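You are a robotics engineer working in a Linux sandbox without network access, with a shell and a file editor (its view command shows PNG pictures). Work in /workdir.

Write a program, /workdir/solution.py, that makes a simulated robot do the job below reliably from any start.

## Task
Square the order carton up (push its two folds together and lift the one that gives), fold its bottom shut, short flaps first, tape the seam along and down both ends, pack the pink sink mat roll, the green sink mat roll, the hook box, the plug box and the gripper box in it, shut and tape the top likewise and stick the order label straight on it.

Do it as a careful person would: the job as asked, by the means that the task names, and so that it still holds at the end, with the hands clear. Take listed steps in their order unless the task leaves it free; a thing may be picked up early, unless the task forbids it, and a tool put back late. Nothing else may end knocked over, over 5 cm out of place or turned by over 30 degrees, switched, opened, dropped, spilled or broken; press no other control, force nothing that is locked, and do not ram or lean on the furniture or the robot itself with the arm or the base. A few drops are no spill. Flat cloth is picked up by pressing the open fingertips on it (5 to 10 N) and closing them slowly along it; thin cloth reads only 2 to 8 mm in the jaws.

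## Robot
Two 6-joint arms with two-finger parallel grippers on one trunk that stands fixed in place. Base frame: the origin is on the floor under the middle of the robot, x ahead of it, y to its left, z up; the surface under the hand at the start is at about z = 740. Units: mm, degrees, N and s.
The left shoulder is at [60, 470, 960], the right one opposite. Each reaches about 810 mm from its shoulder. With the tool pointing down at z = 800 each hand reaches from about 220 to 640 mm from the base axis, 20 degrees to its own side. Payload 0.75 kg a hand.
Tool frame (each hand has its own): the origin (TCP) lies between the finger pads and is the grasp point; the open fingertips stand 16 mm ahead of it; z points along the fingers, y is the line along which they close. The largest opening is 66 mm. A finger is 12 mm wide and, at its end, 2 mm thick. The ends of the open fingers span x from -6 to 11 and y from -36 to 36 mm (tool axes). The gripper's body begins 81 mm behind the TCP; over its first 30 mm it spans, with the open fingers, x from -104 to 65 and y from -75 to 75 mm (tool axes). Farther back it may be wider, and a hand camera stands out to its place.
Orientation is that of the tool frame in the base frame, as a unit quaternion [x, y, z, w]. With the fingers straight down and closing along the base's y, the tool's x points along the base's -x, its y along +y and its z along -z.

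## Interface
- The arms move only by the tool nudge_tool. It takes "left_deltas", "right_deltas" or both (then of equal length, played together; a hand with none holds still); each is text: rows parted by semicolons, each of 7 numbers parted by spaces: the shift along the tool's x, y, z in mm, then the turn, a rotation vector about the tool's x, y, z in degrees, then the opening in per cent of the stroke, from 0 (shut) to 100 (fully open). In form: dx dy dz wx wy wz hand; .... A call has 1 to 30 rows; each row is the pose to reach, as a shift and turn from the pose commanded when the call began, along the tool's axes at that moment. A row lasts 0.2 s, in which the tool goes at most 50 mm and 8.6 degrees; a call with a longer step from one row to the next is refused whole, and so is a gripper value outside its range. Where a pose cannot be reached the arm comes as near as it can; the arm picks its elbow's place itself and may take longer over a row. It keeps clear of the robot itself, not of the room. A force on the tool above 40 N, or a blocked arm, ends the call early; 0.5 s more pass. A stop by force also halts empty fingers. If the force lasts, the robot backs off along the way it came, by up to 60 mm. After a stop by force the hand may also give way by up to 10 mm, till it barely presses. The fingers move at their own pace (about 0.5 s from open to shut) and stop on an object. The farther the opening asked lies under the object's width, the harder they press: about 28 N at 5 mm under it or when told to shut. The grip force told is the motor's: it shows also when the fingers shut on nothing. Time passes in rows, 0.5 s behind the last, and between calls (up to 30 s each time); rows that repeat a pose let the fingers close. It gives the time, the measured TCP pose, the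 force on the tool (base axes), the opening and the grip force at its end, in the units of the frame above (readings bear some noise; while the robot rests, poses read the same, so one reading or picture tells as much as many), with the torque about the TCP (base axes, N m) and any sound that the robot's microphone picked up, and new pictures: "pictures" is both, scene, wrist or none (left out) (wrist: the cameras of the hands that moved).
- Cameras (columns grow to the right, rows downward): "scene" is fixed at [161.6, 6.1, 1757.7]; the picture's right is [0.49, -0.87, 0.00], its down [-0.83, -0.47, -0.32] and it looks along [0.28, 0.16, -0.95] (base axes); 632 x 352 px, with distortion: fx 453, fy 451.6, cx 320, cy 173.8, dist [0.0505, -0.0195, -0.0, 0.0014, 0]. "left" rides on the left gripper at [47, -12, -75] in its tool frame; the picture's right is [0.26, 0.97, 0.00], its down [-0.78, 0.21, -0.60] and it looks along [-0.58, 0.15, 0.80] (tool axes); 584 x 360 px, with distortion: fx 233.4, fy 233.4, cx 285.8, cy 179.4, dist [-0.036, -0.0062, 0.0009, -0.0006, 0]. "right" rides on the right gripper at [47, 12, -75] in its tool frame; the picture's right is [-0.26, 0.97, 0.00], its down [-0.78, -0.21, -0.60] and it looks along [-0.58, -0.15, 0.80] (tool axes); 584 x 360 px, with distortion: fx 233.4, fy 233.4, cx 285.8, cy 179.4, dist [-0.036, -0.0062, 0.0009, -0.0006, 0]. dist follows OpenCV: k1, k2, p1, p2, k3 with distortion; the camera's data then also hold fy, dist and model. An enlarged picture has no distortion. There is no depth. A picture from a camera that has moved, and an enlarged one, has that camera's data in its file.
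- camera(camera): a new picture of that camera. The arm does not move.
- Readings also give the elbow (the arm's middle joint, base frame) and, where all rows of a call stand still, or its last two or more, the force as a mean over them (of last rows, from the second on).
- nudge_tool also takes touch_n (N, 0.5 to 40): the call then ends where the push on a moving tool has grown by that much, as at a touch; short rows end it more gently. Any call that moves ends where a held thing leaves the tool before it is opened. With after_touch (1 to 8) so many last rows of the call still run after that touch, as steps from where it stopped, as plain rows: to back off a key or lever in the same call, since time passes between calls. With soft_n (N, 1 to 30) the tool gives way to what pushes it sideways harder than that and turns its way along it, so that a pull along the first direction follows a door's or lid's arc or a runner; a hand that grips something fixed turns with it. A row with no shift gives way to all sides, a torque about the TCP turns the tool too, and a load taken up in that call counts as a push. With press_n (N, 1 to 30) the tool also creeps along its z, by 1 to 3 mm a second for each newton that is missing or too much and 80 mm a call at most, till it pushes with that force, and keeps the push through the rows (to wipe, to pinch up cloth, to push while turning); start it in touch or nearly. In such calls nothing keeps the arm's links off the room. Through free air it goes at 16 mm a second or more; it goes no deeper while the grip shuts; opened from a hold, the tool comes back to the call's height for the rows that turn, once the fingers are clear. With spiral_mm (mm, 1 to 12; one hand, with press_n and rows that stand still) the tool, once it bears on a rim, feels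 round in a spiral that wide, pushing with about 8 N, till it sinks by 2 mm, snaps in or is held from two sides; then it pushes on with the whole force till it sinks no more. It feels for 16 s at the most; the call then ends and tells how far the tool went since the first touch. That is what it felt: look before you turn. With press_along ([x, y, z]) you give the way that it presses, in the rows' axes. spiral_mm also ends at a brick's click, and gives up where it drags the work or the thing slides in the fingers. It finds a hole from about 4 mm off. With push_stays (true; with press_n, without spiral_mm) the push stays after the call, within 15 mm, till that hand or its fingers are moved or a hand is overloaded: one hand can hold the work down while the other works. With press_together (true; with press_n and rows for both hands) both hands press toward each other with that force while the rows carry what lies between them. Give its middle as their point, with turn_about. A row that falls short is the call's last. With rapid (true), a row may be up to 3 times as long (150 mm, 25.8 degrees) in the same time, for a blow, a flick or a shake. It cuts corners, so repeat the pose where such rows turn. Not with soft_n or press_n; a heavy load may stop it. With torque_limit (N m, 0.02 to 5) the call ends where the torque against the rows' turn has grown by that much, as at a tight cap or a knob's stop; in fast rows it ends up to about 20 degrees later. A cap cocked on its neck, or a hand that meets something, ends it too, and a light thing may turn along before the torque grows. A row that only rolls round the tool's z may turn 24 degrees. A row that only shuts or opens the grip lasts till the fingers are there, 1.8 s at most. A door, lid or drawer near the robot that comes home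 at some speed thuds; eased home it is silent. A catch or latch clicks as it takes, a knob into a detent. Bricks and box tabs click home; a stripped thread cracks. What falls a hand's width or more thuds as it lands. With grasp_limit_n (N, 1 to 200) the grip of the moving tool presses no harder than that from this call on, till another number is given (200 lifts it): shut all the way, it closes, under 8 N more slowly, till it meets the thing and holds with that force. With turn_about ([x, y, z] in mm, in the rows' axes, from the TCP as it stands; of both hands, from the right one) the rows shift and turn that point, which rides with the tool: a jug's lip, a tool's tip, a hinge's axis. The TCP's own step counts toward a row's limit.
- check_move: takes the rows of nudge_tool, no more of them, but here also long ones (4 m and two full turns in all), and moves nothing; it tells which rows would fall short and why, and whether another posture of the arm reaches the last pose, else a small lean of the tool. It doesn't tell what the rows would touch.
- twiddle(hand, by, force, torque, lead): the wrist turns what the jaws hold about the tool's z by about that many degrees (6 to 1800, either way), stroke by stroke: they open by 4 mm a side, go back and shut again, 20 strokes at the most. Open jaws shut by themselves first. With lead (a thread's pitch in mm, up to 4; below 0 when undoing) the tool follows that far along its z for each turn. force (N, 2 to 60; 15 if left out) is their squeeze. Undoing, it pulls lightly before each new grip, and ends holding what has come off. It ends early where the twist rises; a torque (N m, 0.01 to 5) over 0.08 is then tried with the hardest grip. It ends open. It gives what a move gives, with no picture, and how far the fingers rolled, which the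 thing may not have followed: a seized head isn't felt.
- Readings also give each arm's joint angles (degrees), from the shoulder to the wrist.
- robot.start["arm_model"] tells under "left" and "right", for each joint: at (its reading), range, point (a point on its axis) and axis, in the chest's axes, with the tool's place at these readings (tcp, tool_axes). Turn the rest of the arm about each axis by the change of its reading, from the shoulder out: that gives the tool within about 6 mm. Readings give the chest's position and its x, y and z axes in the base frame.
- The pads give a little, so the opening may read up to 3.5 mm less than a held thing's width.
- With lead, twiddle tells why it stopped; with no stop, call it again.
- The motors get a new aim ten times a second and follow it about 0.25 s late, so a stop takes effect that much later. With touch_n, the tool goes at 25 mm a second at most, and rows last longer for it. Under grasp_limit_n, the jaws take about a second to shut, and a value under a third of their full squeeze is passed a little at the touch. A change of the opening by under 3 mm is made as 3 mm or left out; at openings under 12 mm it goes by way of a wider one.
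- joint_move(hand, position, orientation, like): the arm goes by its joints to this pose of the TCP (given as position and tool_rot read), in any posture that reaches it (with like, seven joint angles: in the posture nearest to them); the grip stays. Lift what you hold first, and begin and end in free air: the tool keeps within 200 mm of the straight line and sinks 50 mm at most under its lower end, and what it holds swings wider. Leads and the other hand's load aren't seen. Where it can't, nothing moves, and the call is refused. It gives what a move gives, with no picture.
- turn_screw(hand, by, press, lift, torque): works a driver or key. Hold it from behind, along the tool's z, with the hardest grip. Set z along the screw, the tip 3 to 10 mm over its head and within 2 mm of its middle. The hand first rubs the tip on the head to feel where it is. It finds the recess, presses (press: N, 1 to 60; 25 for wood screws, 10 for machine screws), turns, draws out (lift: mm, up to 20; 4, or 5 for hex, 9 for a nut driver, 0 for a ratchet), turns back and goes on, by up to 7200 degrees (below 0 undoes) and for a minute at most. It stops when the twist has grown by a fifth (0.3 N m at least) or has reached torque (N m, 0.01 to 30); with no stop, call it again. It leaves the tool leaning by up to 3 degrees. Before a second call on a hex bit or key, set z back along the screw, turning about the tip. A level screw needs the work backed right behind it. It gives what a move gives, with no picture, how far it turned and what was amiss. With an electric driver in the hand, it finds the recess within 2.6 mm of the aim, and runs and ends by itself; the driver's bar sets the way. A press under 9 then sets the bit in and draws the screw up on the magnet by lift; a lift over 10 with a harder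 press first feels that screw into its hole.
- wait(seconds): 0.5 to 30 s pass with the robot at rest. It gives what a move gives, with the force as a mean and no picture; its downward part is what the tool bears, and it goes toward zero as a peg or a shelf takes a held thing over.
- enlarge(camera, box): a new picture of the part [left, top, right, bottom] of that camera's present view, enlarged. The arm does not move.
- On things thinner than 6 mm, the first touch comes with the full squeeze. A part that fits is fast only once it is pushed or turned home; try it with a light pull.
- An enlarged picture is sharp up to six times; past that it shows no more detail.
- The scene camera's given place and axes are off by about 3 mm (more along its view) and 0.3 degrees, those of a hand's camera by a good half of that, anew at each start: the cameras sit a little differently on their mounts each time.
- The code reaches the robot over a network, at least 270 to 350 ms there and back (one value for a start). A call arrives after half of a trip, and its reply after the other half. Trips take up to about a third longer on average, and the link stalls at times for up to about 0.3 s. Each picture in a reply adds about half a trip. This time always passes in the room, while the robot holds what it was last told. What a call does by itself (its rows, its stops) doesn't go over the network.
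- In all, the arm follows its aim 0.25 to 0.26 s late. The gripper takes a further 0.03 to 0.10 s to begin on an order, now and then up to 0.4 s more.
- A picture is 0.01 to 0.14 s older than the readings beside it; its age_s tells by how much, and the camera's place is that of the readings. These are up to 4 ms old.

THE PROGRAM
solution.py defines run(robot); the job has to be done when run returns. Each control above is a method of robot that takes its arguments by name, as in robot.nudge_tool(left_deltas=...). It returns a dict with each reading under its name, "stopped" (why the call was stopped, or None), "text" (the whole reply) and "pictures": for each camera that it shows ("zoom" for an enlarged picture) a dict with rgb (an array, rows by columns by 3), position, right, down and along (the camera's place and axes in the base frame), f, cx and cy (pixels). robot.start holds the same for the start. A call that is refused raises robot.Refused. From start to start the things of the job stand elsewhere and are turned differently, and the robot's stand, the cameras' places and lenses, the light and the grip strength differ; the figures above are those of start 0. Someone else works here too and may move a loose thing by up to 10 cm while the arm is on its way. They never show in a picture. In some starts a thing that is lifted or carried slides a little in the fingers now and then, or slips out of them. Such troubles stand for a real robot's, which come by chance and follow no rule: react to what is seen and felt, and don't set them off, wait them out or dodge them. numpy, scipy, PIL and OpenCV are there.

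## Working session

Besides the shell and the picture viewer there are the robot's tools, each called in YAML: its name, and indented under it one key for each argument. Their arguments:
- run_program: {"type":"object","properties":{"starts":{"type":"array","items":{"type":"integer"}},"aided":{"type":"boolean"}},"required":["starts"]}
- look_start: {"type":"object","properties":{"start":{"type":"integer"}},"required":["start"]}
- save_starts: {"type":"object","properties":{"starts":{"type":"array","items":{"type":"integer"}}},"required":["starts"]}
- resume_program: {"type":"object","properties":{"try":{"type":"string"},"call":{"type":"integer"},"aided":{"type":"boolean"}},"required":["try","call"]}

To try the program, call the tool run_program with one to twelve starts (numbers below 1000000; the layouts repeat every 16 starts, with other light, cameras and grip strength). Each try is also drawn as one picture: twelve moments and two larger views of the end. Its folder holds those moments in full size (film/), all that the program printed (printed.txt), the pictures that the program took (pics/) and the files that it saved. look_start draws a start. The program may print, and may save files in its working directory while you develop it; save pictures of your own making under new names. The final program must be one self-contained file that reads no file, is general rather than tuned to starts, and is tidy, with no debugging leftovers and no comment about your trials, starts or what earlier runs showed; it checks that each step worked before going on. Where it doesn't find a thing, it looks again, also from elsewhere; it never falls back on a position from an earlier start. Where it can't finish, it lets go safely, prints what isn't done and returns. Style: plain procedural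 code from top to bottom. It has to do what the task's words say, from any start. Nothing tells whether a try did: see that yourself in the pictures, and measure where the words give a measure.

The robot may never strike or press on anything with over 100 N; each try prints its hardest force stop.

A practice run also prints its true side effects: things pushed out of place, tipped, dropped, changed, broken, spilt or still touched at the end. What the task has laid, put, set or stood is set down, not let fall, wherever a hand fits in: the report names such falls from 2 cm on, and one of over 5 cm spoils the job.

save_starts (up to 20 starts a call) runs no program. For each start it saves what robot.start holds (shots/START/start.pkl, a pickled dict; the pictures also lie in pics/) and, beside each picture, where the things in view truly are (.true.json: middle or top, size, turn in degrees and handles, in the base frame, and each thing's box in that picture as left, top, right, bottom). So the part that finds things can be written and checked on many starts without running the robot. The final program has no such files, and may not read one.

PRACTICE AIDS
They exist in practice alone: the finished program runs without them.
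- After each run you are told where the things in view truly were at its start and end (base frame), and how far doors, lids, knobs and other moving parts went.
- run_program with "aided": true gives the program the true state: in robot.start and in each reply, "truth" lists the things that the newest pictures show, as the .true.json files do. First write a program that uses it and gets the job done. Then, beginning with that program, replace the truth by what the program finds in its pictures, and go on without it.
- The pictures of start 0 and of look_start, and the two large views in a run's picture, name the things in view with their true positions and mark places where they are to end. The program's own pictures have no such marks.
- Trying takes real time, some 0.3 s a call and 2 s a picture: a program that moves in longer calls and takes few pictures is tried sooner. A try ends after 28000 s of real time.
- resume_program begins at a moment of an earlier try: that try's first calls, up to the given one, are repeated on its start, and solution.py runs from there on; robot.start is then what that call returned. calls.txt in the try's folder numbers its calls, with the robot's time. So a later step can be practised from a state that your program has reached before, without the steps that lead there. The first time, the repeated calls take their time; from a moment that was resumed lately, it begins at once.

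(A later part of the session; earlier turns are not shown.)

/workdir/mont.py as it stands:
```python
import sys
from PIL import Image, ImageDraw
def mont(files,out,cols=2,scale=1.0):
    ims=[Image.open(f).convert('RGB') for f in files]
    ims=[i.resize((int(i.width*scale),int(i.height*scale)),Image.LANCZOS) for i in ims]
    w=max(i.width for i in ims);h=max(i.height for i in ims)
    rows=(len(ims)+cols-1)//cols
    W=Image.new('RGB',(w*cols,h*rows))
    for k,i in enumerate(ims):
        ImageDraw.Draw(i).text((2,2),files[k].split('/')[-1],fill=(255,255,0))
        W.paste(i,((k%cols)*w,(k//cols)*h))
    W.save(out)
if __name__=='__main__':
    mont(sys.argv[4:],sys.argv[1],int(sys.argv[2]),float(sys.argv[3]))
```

```bash
cd /workdir; ls; ls dev; cat dev/parts; cat c.sh; cat last.sh; cat dry.sh
```

```text
b.sh
c.sh
dev
dry.sh
last.sh
mont.py
pics
runs
shots
solution.py
start0
aid.py
base0.py
cal1.py
cal2.py
cal3.py
cal4.py
cal5.py
calib.py
carton.py
core.py
design.py
dry.py
e1.py
e10.py
e11.py
e12.py
e13.py
e14.py
e15.py
e16.py
e17.py
e18.py
e19.py
e2.py
e20.py
e21.py
e22.py
e23.py
e24.py
e25.py
e26.py
e27.py
e28.py
e29.py
e3.py
e30.py
e31.py
e32.py
e4.py
e5.py
e6.py
e7.py
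e8.py
e9.py
f1.py
fit1.py
fit2.py
fit3.py
flap.py
gun.py
kin.py
lib.py
model.py
off.py
open_up.py
ortho.py
parts
pnp.py
see.py
shut.py
things.py
v1.py
v2.py
v3.py
v4.py
v5.py
v6.py
core see carton calib things open_up
#!/bin/bash
cd /workdir; cat $(for f in $(cat dev/parts) aid $1; do echo dev/$f.py; done) > solution.py
if [ -n "$2" ]; then python3 - $2 $3 >> solution.py <<'P'
import sys,glob,pickle,base64,zlib
D=glob.glob(f'runs/{sys.argv[1]}*')[0]
f=glob.glob(f'{D}/**/ck_{sys.argv[2]}.pkl',recursive=True)[0]
b=open(f,'rb').read(); t=pickle.loads(b)['time']
c=min((abs(float(l.split()[1])-t),int(l.split()[0])) for l in open(D+'/calls.txt') if 'wait' in l)
print('CK=%r'%base64.b64encode(zlib.compress(b)).decode())
print(D,'call',c[1],file=sys.stderr)
P
fi
#!/bin/bash
# print the log of the newest run and make a montage of its pictures
cd /workdir; D=$(ls -dt runs/* | head -1); echo $D; cut -c1-${W:-260} $(find $D -name log.txt) | tail -n ${N:-200}
F=$(ls $D/pics/*.png | grep -v '/000_' | grep -E "${G:-zoom}" | tail -n ${1:-12})
[ -n "$F" ] && python3 mont.py pics/m.png ${C:-3} ${SC:-0.8} $F
#!/bin/bash
# ./dry.sh files... <<< code
cd /tmp; python3 -c "
import sys
for f in open('/workdir/dev/parts').read().split()+['aid']+sys.argv[1:]+['dry']: exec(compile(open('/workdir/dev/'+f+'.py').read().replace(\"print('REACH'\",\"(0\"),f,'exec'))
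exec(sys.stdin.read())" "$@"
```

```bash
cd /workdir; cat dev/core.py
```

```text
import cv2
import numpy as np
from scipy.spatial.transform import Rotation

X, Y, Z = np.eye(3)
HANDS = ('left', 'right')
SIDE = {'left': 1, 'right': -1}
S = {}  # the robot, its latest reply, what each hand was told and what is known of the carton


class Trouble(Exception):
    """A step did not work."""


def require(condition, trouble):
    if not condition:
        raise Trouble(trouble)


# ---------------------------------------------------------------- geometry

def A(*v):
    return np.array(v[0] if len(v) == 1 else v, float)


def norm(v):
    return float(np.linalg.norm(v))


def unit(v):
    return A(v) / norm(v)


def sin(deg):
    return np.sin(np.radians(deg))


def cos(deg):
    return np.cos(np.radians(deg))


def spin(vector):
    return Rotation.from_rotvec(np.radians(vector)).as_matrix()


def turn(axis, deg):
    return spin(unit(axis) * deg)


def rotvec(R):
    return np.degrees(Rotation.from_matrix(R).as_rotvec())


def frame(z, x):
    """Tool axes with the fingers along z and the camera side towards x."""
    z = unit(z)
    x = unit(A(x) - (A(x) @ z) * z)
    return np.column_stack([x, np.cross(z, x), z])


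def between(a, b, t):
    return a[0] + (b[0] - a[0]) * t, a[1] @ spin(rotvec(a[1].T @ b[1]) * t)


def apart(a, b):
    """Shift and turn from pose b to pose a, in base axes."""
    return np.r_[a[0] - b[0], rotvec(a[1] @ b[1].T)]


def shifted(p, d):
    return p[0] + d[:3], spin(d[3:]) @ p[1]


def wrap(deg, period=360):
    return (deg + period / 2) % period - period / 2


def limited(v, most):
    return v * min(1, most / max(norm(v), 1e-9))


# ---------------------------------------------------------------- the arms

# Degrees of sag per metre of lever (elbow, wrist, TCP) and of friction, for each joint.
SAG = A([[0, 0, 0], [3.0, -1.0, 1.0], [0, 3.7, 0.2], [0, 0, 1.5], [0, 0, 2.0], [0, 0, 0]])
SAG_AT_REST = A(0, -0.7, 0.6, 0, 0, 0)
FRICTION = A(0.27, 0.58, 0.52, 0.28, 0.19, 0.37)
YIELD = A(1.1, 0.24, 0.33, 0.75, 1.5, 5.0)  # degrees per N m
UPPER_ARM, FOREARM, WRIST = 305.9, 300.0, 199.7


def reach(hand, p, R):
    """How far the wrist stands from the shoulder."""
    return norm(p - WRIST * R[:, 2] - S['shoulder'][hand])


def arm(hand, p, R):
    """Joint angles, joint axes and points on these axes for a tool pose."""
    shoulder, wrist = S['shoulder'][hand], p - WRIST * R[:, 2]
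    v = wrist - shoulder
    d = min(norm(v), UPPER_ARM + FOREARM - 1)
    waist = np.arctan2(v[1], v[0])
    out, side = A(np.cos(waist), np.sin(waist), 0), A(-np.sin(waist), np.cos(waist), 0)
    upper = np.arctan2(v @ out, v[2]) - np.arccos((UPPER_ARM ** 2 + d * d - FOREARM ** 2) / (2 * UPPER_ARM * d))
    elbow = shoulder + UPPER_ARM * (np.sin(upper) * out + np.cos(upper) * Z)
    fore = unit(wrist - elbow)
    F = np.column_stack([np.cross(side, fore), side, fore])
    M = F.T @ R
    roll, pitch = np.arctan2(M[1, 2], M[0, 2]), np.arccos(np.clip(M[2, 2], -1, 1))
    q = np.degrees([waist, upper, np.arctan2(fore @ out, fore[2]) - upper, roll, pitch, np.arctan2(M[2, 1], -M[2, 0])])
    axes = A(Z, side, side, fore, F @ A(-np.sin(roll), np.cos(roll), 0), R[:, 2])
    return q, axes, A(shoulder, shoulder, elbow, wrist, wrist, wrist)


def tool_at(hand, q):
    upper = turn(Z, q[0]) @ turn(Y, q[1])
    fore = upper @ turn(Y, q[2])
    R = fore @ turn(Z, q[3]) @ turn(Y, q[4]) @ turn(Z, q[5])
    return S['shoulder'][hand] + UPPER_ARM * upper[:, 2] + FOREARM * fore[:, 2] + WRIST * R[:, 2], R


def sway(hand, p, R):
    """The tool's shift and turn for one degree of each joint."""
    _, axes, points = arm(hand, p, R)
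    return np.vstack([np.radians(np.cross(axes, p - points)).T, axes.T])


def lead(hand, p, R, heading):
    """How far the command has to lie off a pose to make up for sag, friction, joint errors and loads."""
    _, axes, points = arm(hand, p, R)
    levers = A([[np.cross(m - o, Z) @ a for m in (points[2], points[3], p)] for a, o in zip(axes, points)])
    dq = (SAG * levers).sum(1) / 1000 + SAG_AT_REST + FRICTION * heading - S['errors'][hand][:6]
    for push, point in S['loads'][hand].values():
        dq -= YIELD * (np.cross(p + R @ point - points, push) * axes).sum(1) / 1000
    return sway(hand, p, R) @ dq


def reading(hand):
    return A(S['reply'][hand + '_position']), Rotation.from_quat(S['reply'][hand + '_tool_rot']).as_matrix()


def pose(hand):
    """Where the tool truly is."""
    read = reading(hand)
    return shifted(read, sway(hand, *read) @ S['errors'][hand][:6])


def force(hand):
    return A(S['reply'][hand + '_force'])


def width(hand):
    return S['reply'][hand + '_gripper_width']


def at(hand, *opening):
    return (*S['aim'][hand], *opening)


def miss(hand):
    return pose(hand)[0] - S['aim'][hand][0]


def begin(robot):
    S.update(robot=robot, reply=robot.start)
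    S['shoulder'] = {h: A(robot.start['chest position']) + A(robot.start['arm_model'][h]['point'][1]) for h in HANDS}
    S['errors'] = {'scene': np.zeros(6), 'left': np.zeros(12), 'right': np.zeros(12)}
    S['lens'] = robot.start['pictures']['scene']
    S['aim'] = {h: pose(h) for h in HANDS}
    S['told'] = {h: reading(h) for h in HANDS}
    S['opening'] = {h: 100 for h in HANDS}
    S['loads'] = {h: {} for h in HANDS}
    for key in ('heading', 'trim', 'push'):
        S[key] = {h: np.zeros(6) for h in HANDS}


def curve(hand, a, b):
    """The way from pose a to pose b; the wrist rolls the long way round where its stop is in the way."""
    rolls = np.unwrap([arm(hand, *between(a, b, t))[0][5] for t in np.linspace(0, 1, 9)], period=360)
    extra = wrap(rolls[-1]) - rolls[-1]
    return lambda t: (between(a, b, t)[0], between(a, b, t)[1] @ turn(Z, extra * t))


def path_rows(ways, step, deg):
    """Cut the hands' ways into rows; all hands pass their waypoints together."""
    rows = {h: [] for h in ways}
    last, opening = {h: S['aim'][h] for h in ways}, dict(S['opening'])
    for k in range(max(map(len, ways.values()))):
        goal = {h: way[min(k, len(way) - 1)] for h, way in ways.items()}
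        curves = {h: curve(h, last[h], goal[h]) for h in ways}
        gaps = [10 * apart(c(0.1), c(0)) for c in curves.values()]
        count = int(max(1, *[np.ceil(max(norm(g[:3]) / step, norm(g[3:]) / deg) - 1e-6) for g in gaps]))
        for h in ways:
            opening[h] = goal[h][2] if len(goal[h]) > 2 else opening[h]
            rows[h] += [(*curves[h]((i + 1) / count), opening[h]) for i in range(count)]
        last = goal
    return rows


def send(rows, options):
    """Send commanded poses, 30 rows a call. Tells why the arms stopped, if they did."""
    fine = {h: [] for h in rows}
    last = {h: S['told'][h] for h in rows}
    for k in range(len(next(iter(rows.values())))):
        gaps = [apart(rows[h][k], last[h]) for h in rows]
        count = int(max(1, *[np.ceil(max(norm(g[:3]) / 48, norm(g[3:]) / 8.4)) for g in gaps]))
        for h in rows:
            fine[h] += [(*between(last[h], rows[h][k], (i + 1) / count), rows[h][k][2]) for i in range(count)]
            last[h] = rows[h][k]
    for first in range(0, len(next(iter(fine.values()))), 30):
        call = dict(options)
        for h in rows:
            p0, R0 = S['told'][h]
            part = fine[h][first:first + 30]
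            call[h + '_deltas'] = ';'.join(' '.join('%.3f' % v for v in (*(R0.T @ (p - p0)), *rotvec(R0.T @ R), g))
                                           for p, R, g in part)
            S['told'][h], S['opening'][h] = part[-1][:2], part[-1][2]
        S['reply'] = S['robot'].nudge_tool(**call)
        if S['reply']['stopped']:
            return S['reply']['stopped']
    return None


def move(step=30, deg=7, hold=0, give=None, fix=0, free=None, options={}, **ways):
    """Take the hands through their waypoints (position, axes[, opening]).

    In free air (give=None) the error left at the end trims the following commands, and is
    corrected up to `fix` times. In touch, at most `give` mm of it are added as a push.
    """
    rows, told = path_rows(ways, step, deg), {h: [] for h in ways}
    for h in ways:
        if give is None:
            S['push'][h] = np.zeros(6)
        before = arm(h, *pose(h))[0]
        for p, R, g in rows[h]:
            if reach(h, p, R) > 594:
                print('REACH', h, round(reach(h, p, R)))
            q = arm(h, p, R)[0]
            S['heading'][h] = np.clip(S['heading'][h] + wrap(q - before) / 0.15, -1, 1)
            before = q
            told[h].append((*shifted((p, R), lead(h, p, R, S['heading'][h]) + S['trim'][h] + S['push'][h]), g))
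        told[h] += told[h][-1:] * hold
        S['aim'][h] = rows[h][-1][:2]
    stopped = send(told, options)
    for h in ways:
        error = apart(S['aim'][h], pose(h))
        if stopped:
            print('STOP', stopped)
            S['aim'][h], S['told'][h] = pose(h), reading(h)
            S['push'][h], S['trim'][h] = np.zeros(6), np.zeros(6)
        elif give is None:
            if norm(error[:3]) > 15:
                print('MISS', h, np.round(error), np.round(force(h)), S['reply']['text'][:200])
            S['trim'][h] = S['trim'][h] + np.r_[limited(error[:3], 8), limited(error[3:], 2)]
        else:
            if free is not None:
                error[:3] -= (error[:3] @ free) * free
            push = S['push'][h] + error
            S['push'][h] = np.r_[limited(push[:3], give), limited(push[3:], give / 8)]
    off = [h for h in ways if norm(miss(h)) > 2]
    if fix and off and not stopped:
        return move(give=give, fix=fix - 1, free=free, **{h: [at(h)] for h in off})
    return not stopped


def go(hand, *way, **how):
    return move(**{hand: way}, **how)


def swing(hand, goal):
    """Waypoints to a pose along which all joints turn evenly."""
    a, b = arm(hand, *S['aim'][hand])[0], arm(hand, *goal[:2])[0]
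    return [(*tool_at(hand, q), *goal[2:]) for q in np.linspace(a, b, int(norm(b - a) // 7) + 2)[1:]]


def grip(hand, opening, **options):
    send({hand: [(*S['told'][hand], opening)] * 2}, options)


def bear(hand, push=(0, 0, 0), point=(0, 0, 0)):
    """Have the following moves stand up to this force on the tool."""
    S['loads'][hand]['touch'] = A(push), A(point)


def wait(seconds):
    S['reply'] = S['robot'].wait(seconds=seconds)


def up(w, dz):
    return (w[0] + dz * Z, *w[1:])


def back(w, d):
    return (w[0] - d * w[1][:, 2], *w[1:])


def tip(point, R, *opening):
    """The pose that has the middle between the fingertips at this point."""
    return (A(point) - 16 * R[:, 2], R, *opening)
```

```bash
cd /workdir; cat dev/see.py dev/carton.py dev/calib.py
```

```text
# ---------------------------------------------------------------- seeing

def project(cam, points):
    d = A(points) - cam['position']
    depth = np.maximum(d @ cam['along'], 1)
    x, y = d @ cam['right'] / depth, d @ cam['down'] / depth
    k1, k2, p1, p2, k3 = cam.get('dist', [0] * 5)
    r2 = np.minimum(x * x + y * y, 4)
    s = 1 + r2 * (k1 + r2 * (k2 + r2 * k3))
    x, y = x * s + 2 * p1 * x * y + p2 * (r2 + 2 * x * x), y * s + p1 * (r2 + 2 * y * y) + 2 * p2 * x * y
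    return np.stack([cam['cx'] + cam['f'] * x, cam['cy'] + cam.get('fy', cam['f']) * y], -1)


def rays(cam, pixels):
    K = A([[cam['f'], 0, cam['cx']], [0, cam.get('fy', cam['f']), cam['cy']], [0, 0, 1]])
    xy = cv2.undistortPoints(A(pixels).reshape(-1, 1, 2), K, A(cam.get('dist', [0] * 5))).reshape(-1, 2)
    return xy[:, :1] * cam['right'] + xy[:, 1:] * cam['down'] + cam['along']


def at_height(cam, pixels, z):
    d = rays(cam, pixels)
    return cam['position'] + d * ((z - cam['position'][2]) / d[:, 2])[:, None]


def moved(cam, d, about):
    R = spin(d[3:])
    return {**cam, 'position': about + d[:3] + R @ (cam['position'] - about),
            **{k: R @ cam[k] for k in ('right', 'down', 'along')}}


def righted(cam, errors):
    """A picture with its camera's true place, given the errors of its mount and of its arm's joints."""
    if cam['name'] == 'scene':
        return moved(cam, errors['scene'], cam['position'])
    (p, R), e = cam['tool'], errors[cam['name']]
    return moved(moved(cam, np.r_[R @ e[6:9], R @ e[9:]], cam['position']), cam['sway'] @ e[:6], p)


def solid(centre, axes, *size):
    return A(centre), axes, A(size) / 2


def robot_solids():
    """The arms as blocks, a little too large: they hide what lies behind them."""
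    out = []
    for h in HANDS:
        p, R = pose(h)
        _, _, joints = arm(h, p, R)
        for z, length, wide, thick in ((7, 22, 34, 14), (-15, 22, 48, 25), (-50, 48, 64, 36)):
            out += [solid(p + R @ A(1, s * (width(h) + thick - 4) / 2, z), R, wide, thick, length) for s in (-1, 1)]
        out += [solid(p + R @ A(0, 0, -90), R, 64, 168, 40), solid(p + R @ A(-20, 0, -112), R, 190, 64, 72),
                solid(p + R @ A(0, 0, -170), R, 96, 96, 140)]
        out += [solid((a + b) / 2, frame(b - a, np.cross(b - a, Z)), 100, 90, norm(b - a) + 70)
                for a, b in (joints[1:3], joints[2:4])]
    return out


def picture(name, point=None, radius=None):
    """A picture from a camera; the scene camera's may be enlarged to show that far round a point."""
    if point is None:
        cam = S['robot'].camera(camera=name)['pictures'][name]
    else:
        lens = S['lens']
        rows, columns = lens['rgb'].shape[:2]
        half = np.minimum(lens['f'] * radius / norm(point - lens['position']), rows / 2) * A(columns / rows, 1)
        middle = np.clip(project(lens, point), half, A(columns, rows) - half)
        box = np.r_[middle - half, middle + half].round().astype(int).tolist()
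        cam = S['robot'].enlarge(camera=name, box=box)['pictures']['zoom']
    cam = {**cam, 'name': name, 'robot': robot_solids(), **{k: A(cam[k]) for k in ('position', 'right', 'down', 'along')}}
    if name in HANDS:
        cam.update(tool=reading(name), sway=sway(name, *reading(name)))
    return cam


def view(name, *where):
    """A picture with its camera's true place, in even colours."""
    cam = righted(picture(name, *where), S['errors'])
    return {**cam, 'rgb': (cam['rgb'] * S['gains'][name]).astype(np.float32)}


def first_hit(cam, pixels, solids):
    """For each pixel, the number of the solid that shows there, or -1."""
    d = rays(cam, pixels)
    nearest, which = np.full(len(d), np.inf), np.full(len(d), -1)
    for k, (centre, axes, half) in enumerate(solids):
        origin, way = (cam['position'] - centre) @ axes, d @ axes + 1e-12
        a, b = (-half - origin) / way, (half - origin) / way
        enters = np.minimum(a, b).max(1)
        hit = (enters < np.maximum(a, b).min(1)) & (enters > 0) & (enters < nearest)
        nearest[hit], which[hit] = enters[hit], k
    return which


def edge_points(solids, spacing):
    """Points along the edges: their solid's number, place and direction in its axes."""
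    out = []
    for k, (_, _, half) in enumerate(solids):
        for i in np.flatnonzero(half > 3):
            count = int(max(2, 2 * half[i] // spacing))
            out += [(k, *(half * np.roll([(2 * t + 1) / count - 1, a, b], i)), *np.eye(3)[i])
                    for t in range(count) for a in (-1, 1) for b in (-1, 1)]
    out = A(out)
    return out[:, 0].astype(int), out[:, 1:4], out[:, 4:]


def placed(solids, which, local):
    centres, axes = A([s[0] for s in solids]), A([s[1] for s in solids])
    return centres[which] + np.einsum('nij,nj->ni', axes[which], local)


def outline(cam, solids, points):
    """The edge points that lie on the outline in this picture, with their pixels and outward normals."""
    which, local, along = points
    pixels = project(cam, placed(solids, which, local))
    tangent = project(cam, placed(solids, which, local + along)) - pixels
    normal = tangent[:, ::-1] * A(1, -1) / (np.linalg.norm(tangent, axis=1, keepdims=True) + 1e-9)
    a, b = (first_hit(cam, pixels + s * normal, solids + cam['robot']) for s in (-0.3, 0.3))
    normal[a < 0] *= -1
    good = ((a < 0) != (b < 0)) & (np.maximum(a, b) < len(solids))
    good &= ((pixels > 4) & (pixels < A(cam['rgb'].shape[1::-1]) - 5)).all(1)
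    return np.flatnonzero(good), pixels[good], normal[good]


def sample(image, pixels):
    pixels = pixels.astype(np.float32)
    return cv2.remap(image, pixels[..., 0], pixels[..., 1], cv2.INTER_LINEAR, borderMode=cv2.BORDER_REPLICATE)


def find_edges(rgb, tinted, pixels, normal, span):
    """How far along each normal the thing's colour ends, and whether it clearly does."""
    steps = np.arange(-span - 4, span + 5)
    line = pixels[:, None] + steps[:, None] * normal[:, None]
    mask, colours = sample(tinted, line), sample(rgb, line)
    drop = (mask[:, :-6] + mask[:, 1:-5] - mask[:, 5:-1] - mask[:, 6:]) / 2
    change = np.linalg.norm(colours[:, 2:] - colours[:, :-2], axis=2)
    score = np.where(drop > 0.45, change[:, 2:-2], 0) * np.exp(-(steps[3:-3] / span) ** 2)
    best, rows = score[:, 1:-1].argmax(1) + 3, np.arange(len(pixels))
    before, peak, after = (change[rows, best + k] for k in (-1, 0, 1))
    shift = np.clip(0.5 * (after - before) / np.maximum(2 * peak - before - after, 1e-6), -1, 1)
    return steps[best + 1] + shift, score[rows, best - 2] > 0


def fit(model, guess, spread, tint, spans=(30, 20, 10, 5, 3), spacing=12):
    """Fit model(x) = (solids, pictures) to the outlines in the pictures.

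    Gives x and, for each picture, how many outline points were found in place and how many should show.
    """
    x, spread = A(guess), A(spread)
    solids, cams = model(x)
    points = edge_points(solids, spacing)
    images = [(cam['rgb'].astype(np.float32), tint(cam['rgb']).astype(np.float32)) for cam in cams]
    for span in spans:
        solids, cams = model(x)
        marks = []
        for cam, image in zip(cams, images):
            chosen, pixels, normal = outline(cam, solids, points)
            offset, clear = find_edges(*image, pixels, normal, span) if len(chosen) else (np.zeros(0), np.zeros(0, bool))
            marks.append((chosen[clear], (pixels + offset[:, None] * normal)[clear], normal[clear], len(chosen)))

        def gaps(x):
            solids, cams = model(x)
            P = placed(solids, *points[:2])
            return [((project(cam, P[k]) - edge) * normal).sum(1) for cam, (k, edge, normal, _) in zip(cams, marks)]

        r = np.concatenate(gaps(x))
        J = np.column_stack([(np.concatenate(gaps(x + 0.01 * d)) - r) / 0.01 for d in np.diag(spread)])
        step = np.zeros(len(x))
        for scale in np.geomspace(span, span / 5, 8):
            weight = 1 / (1 + ((r + J @ step) / scale) ** 2) ** 2 / (span / 2) ** 2
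            step = -np.linalg.solve(J.T * weight @ J + np.eye(len(x)), J.T * weight @ r + (x - guess) / spread)
        x = x + step * spread
    return x, A([((abs(g) < 2).sum(), m[3]) for g, m in zip(gaps(x), marks)])


def tinted(hue, within, least, most=1.01, bright=0.1):
    """A test for pixels of about this hue whose saturation lies between two bounds."""
    def test(rgb):
        smooth = cv2.GaussianBlur(rgb.astype(np.float32) / 255, (0, 0), 0.6)
        h, s, v = cv2.split(cv2.cvtColor(smooth, cv2.COLOR_RGB2HSV))
        return (abs(wrap(h - hue)) <= within) & (s >= least) & (s < most) & (v > bright)
    return test


CARDBOARD = tinted(30, 13, 0.27, 0.75)


def blobs(cam, tint, z):
    """Patches of a colour as rectangles at height z: (centre, long side, short side, yaw), largest first."""
    mask = cv2.morphologyEx(tint(cam['rgb']).astype(np.uint8), cv2.MORPH_OPEN, np.ones((3, 3)))
    out = []
    for rim in cv2.findContours(mask, cv2.RETR_EXTERNAL, cv2.CHAIN_APPROX_SIMPLE)[0]:
        centre, (a, b), yaw = cv2.minAreaRect(at_height(cam, rim, z)[:, :2].astype(np.float32))
        out.append((A(*centre, z), max(a, b), min(a, b), wrap(yaw + 90 * (a < b), 180)))
    return sorted(out, key=lambda blob: -blob[1] * blob[2])


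# ---------------------------------------------------------------- the carton

TABLE = 740
LENGTH, WIDTH, FLAP, BOARD = 240, 170, 86, 3.6
LONG_HINGE, SHORT_HINGE = 50.5, 46.5  # from the middle of the walls
FLAT = 2  # the angle between the walls of the flat carton


def carton_solids(centre, axes, shear, ahead, behind):
    """The carton's panels. The axes run along the long walls, across them and through the tube.

    ahead and behind give the flaps' angles at the tube's two ends (0: in line with the wall,
    90: shut), in the order: short walls at -e and +e, long walls at +t and -t.
    """
    e, t, a = axes.T
    s = cos(shear) * e + sin(shear) * t
    out = []
    for k, (middle, along, length, hinge) in enumerate((
            (-LENGTH / 2 * e, -s, WIDTH, SHORT_HINGE), (LENGTH / 2 * e, s, WIDTH, SHORT_HINGE),
            (WIDTH / 2 * s, -e, LENGTH, LONG_HINGE), (-WIDTH / 2 * s, e, LENGTH, LONG_HINGE))):
        outward = np.cross(along, a)
        middle = centre + middle + BOARD / 2 * outward
        out.append(solid(middle, frame(a, along), length + 1, BOARD, 2 * hinge))
        for end, angle in ((a, ahead[k]), (-a, behind[k])):
            d = cos(angle) * end - sin(angle) * outward
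            out.append(solid(middle + hinge * end + FLAP / 2 * d, frame(d, along), length - 6, BOARD, FLAP))
    return out


def lying(x, y, yaw, shear):
    """The carton on a long wall, its bottom flaps towards the robot."""
    centre = A(x, y, TABLE + BOARD + WIDTH / 2 * sin(shear))
    return carton_solids(centre, turn(Z, yaw) @ frame(-X, -Y), shear, [0] * 4, [0] * 4)


def standing(x, y, yaw, shear, *flaps):
    """The carton with an open end up: on its other end's flaps or, once that is shut, on that."""
    lower = 90 if S['upright'] else 0
    return carton_solids(A(x, y, hinge_height() - SHORT_HINGE), turn(Z, yaw), shear, flaps, [lower] * 4)


def hinge_height():
    return TABLE + (BOARD / 2 if S['upright'] else FLAP) + LONG_HINGE + SHORT_HINGE


def measure(model, guess, spread, hands=()):
    """Fit a model of the carton to new pictures; the hands' cameras help where the scene camera is not enough."""
    cams = [view('scene', A(*guess[:2], 830), 250)] + [view(h) for h in hands]
    for attempt in range(2):
        x, found = fit(lambda x: (model(*x), cams), guess, spread, CARDBOARD, spans=(40, 30, 20, 10, 5, 3))
        LOOK(model, guess, spread, cams, x, found)
        if found[:, 0].sum() > max(25, 0.5 * found[:, 1].sum()):
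            S['carton'] = x
            return x
        cams = [view('scene', A(*x[:2], 830), 300)] + [view(h) for h in HANDS]
    raise Trouble('the carton is not as expected')


def look(flaps, hands=()):
    """The middle between the standing carton's short hinges, and the directions of its long and short walls."""
    x, y, yaw, shear = measure(standing, np.r_[S['carton'][:4], flaps], (15, 15, 5, 0.3 if S['upright'] else 6) + (10,) * 4, hands)[:4]
    return A(x, y, hinge_height()), turn(Z, yaw) @ X, turn(Z, yaw + shear) @ X


# ---------------------------------------------------------------- calibration

DOWN = frame(-Z, -X)
PARK = {'left': (A(250, 450, 1120), DOWN, 100), 'right': (A(250, -500, 1120), DOWN, 100)}
WORK = A(430, 20, 780)

# Postures of the left arm from which its camera sees the flat carton; the right arm mirrors them.
VIEWS = A([[10, 22, 112, -100, 58, -103], [-35, 47, 53, -38, 60, -100], [-78, 36, 66, 30, 68, -57],
           [-42, 19, 96, 0, 65, 8], [-65, 3, 122, 70, 44, 74], [-9, 48, 50, -23, 101, 121]])


def park(*hands):
    move(step=45, deg=8, **{h: [up(at(h), max(0, 1000 - at(h)[0][2]))] for h in hands})
    move(step=45, deg=8, **{h: swing(h, PARK[h]) for h in hands})


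def survey():
    shots = [picture('scene', WORK, 230)]
    for h in HANDS:
        for q in VIEWS * A(SIDE[h], 1, 1, SIDE[h], 1, SIDE[h]):
            go(h, *swing(h, tool_at(h, q)), step=45, deg=8, hold=2)
            shots.append(picture(h))
        park(h)
    return shots + [picture('scene', WORK, 230)]


def calibrate():
    """Find the errors of the joints' readings and of the cameras' mounts from views of the flat carton."""
    def errors(x):
        return {'scene': x[3:9], 'left': x[9:21], 'right': x[21:]}

    def model(x):
        return lying(*x[:3], FLAT), [righted(cam, errors(x)) for cam in shots]

    spread = np.r_[15, 15, 4, 4, 4, 6, [0.3] * 3, 2 * ([1] * 3 + [2.5] * 3 + [2] * 3 + [0.17] * 3)]
    park(*HANDS)
    for _ in range(3):
        shots = survey()
        for centre, _, _, yaw in blobs(shots[0], CARDBOARD, TABLE + 10)[:1]:
            guess = np.r_[centre[:2], wrap(yaw + 90, 180), np.zeros(30)]
            x, found = fit(model, guess, spread, CARDBOARD, spans=(45, 35, 25, 15, 8, 4, 3, 3))
            T('calib', f1(x), i0(100 * found[:, 0] / (found[:, 1] + 1e-9)))
            if (found[:, 0] >= 0.5 * found[:, 1]).all():
                S['errors'], S['carton'], S['gains'] = errors(x), np.r_[x[:3], FLAT], {}
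                S['aim'], S['trim'] = {h: pose(h) for h in HANDS}, {h: np.zeros(6) for h in HANDS}
                for name in S['errors']:
                    board = np.vstack([cam['rgb'][CARDBOARD(cam['rgb'])] for cam in shots if cam['name'] == name])
                    S['gains'][name] = A(157, 120, 80) / np.median(board, 0)
                return
    raise Trouble('the flat carton was not found')
```

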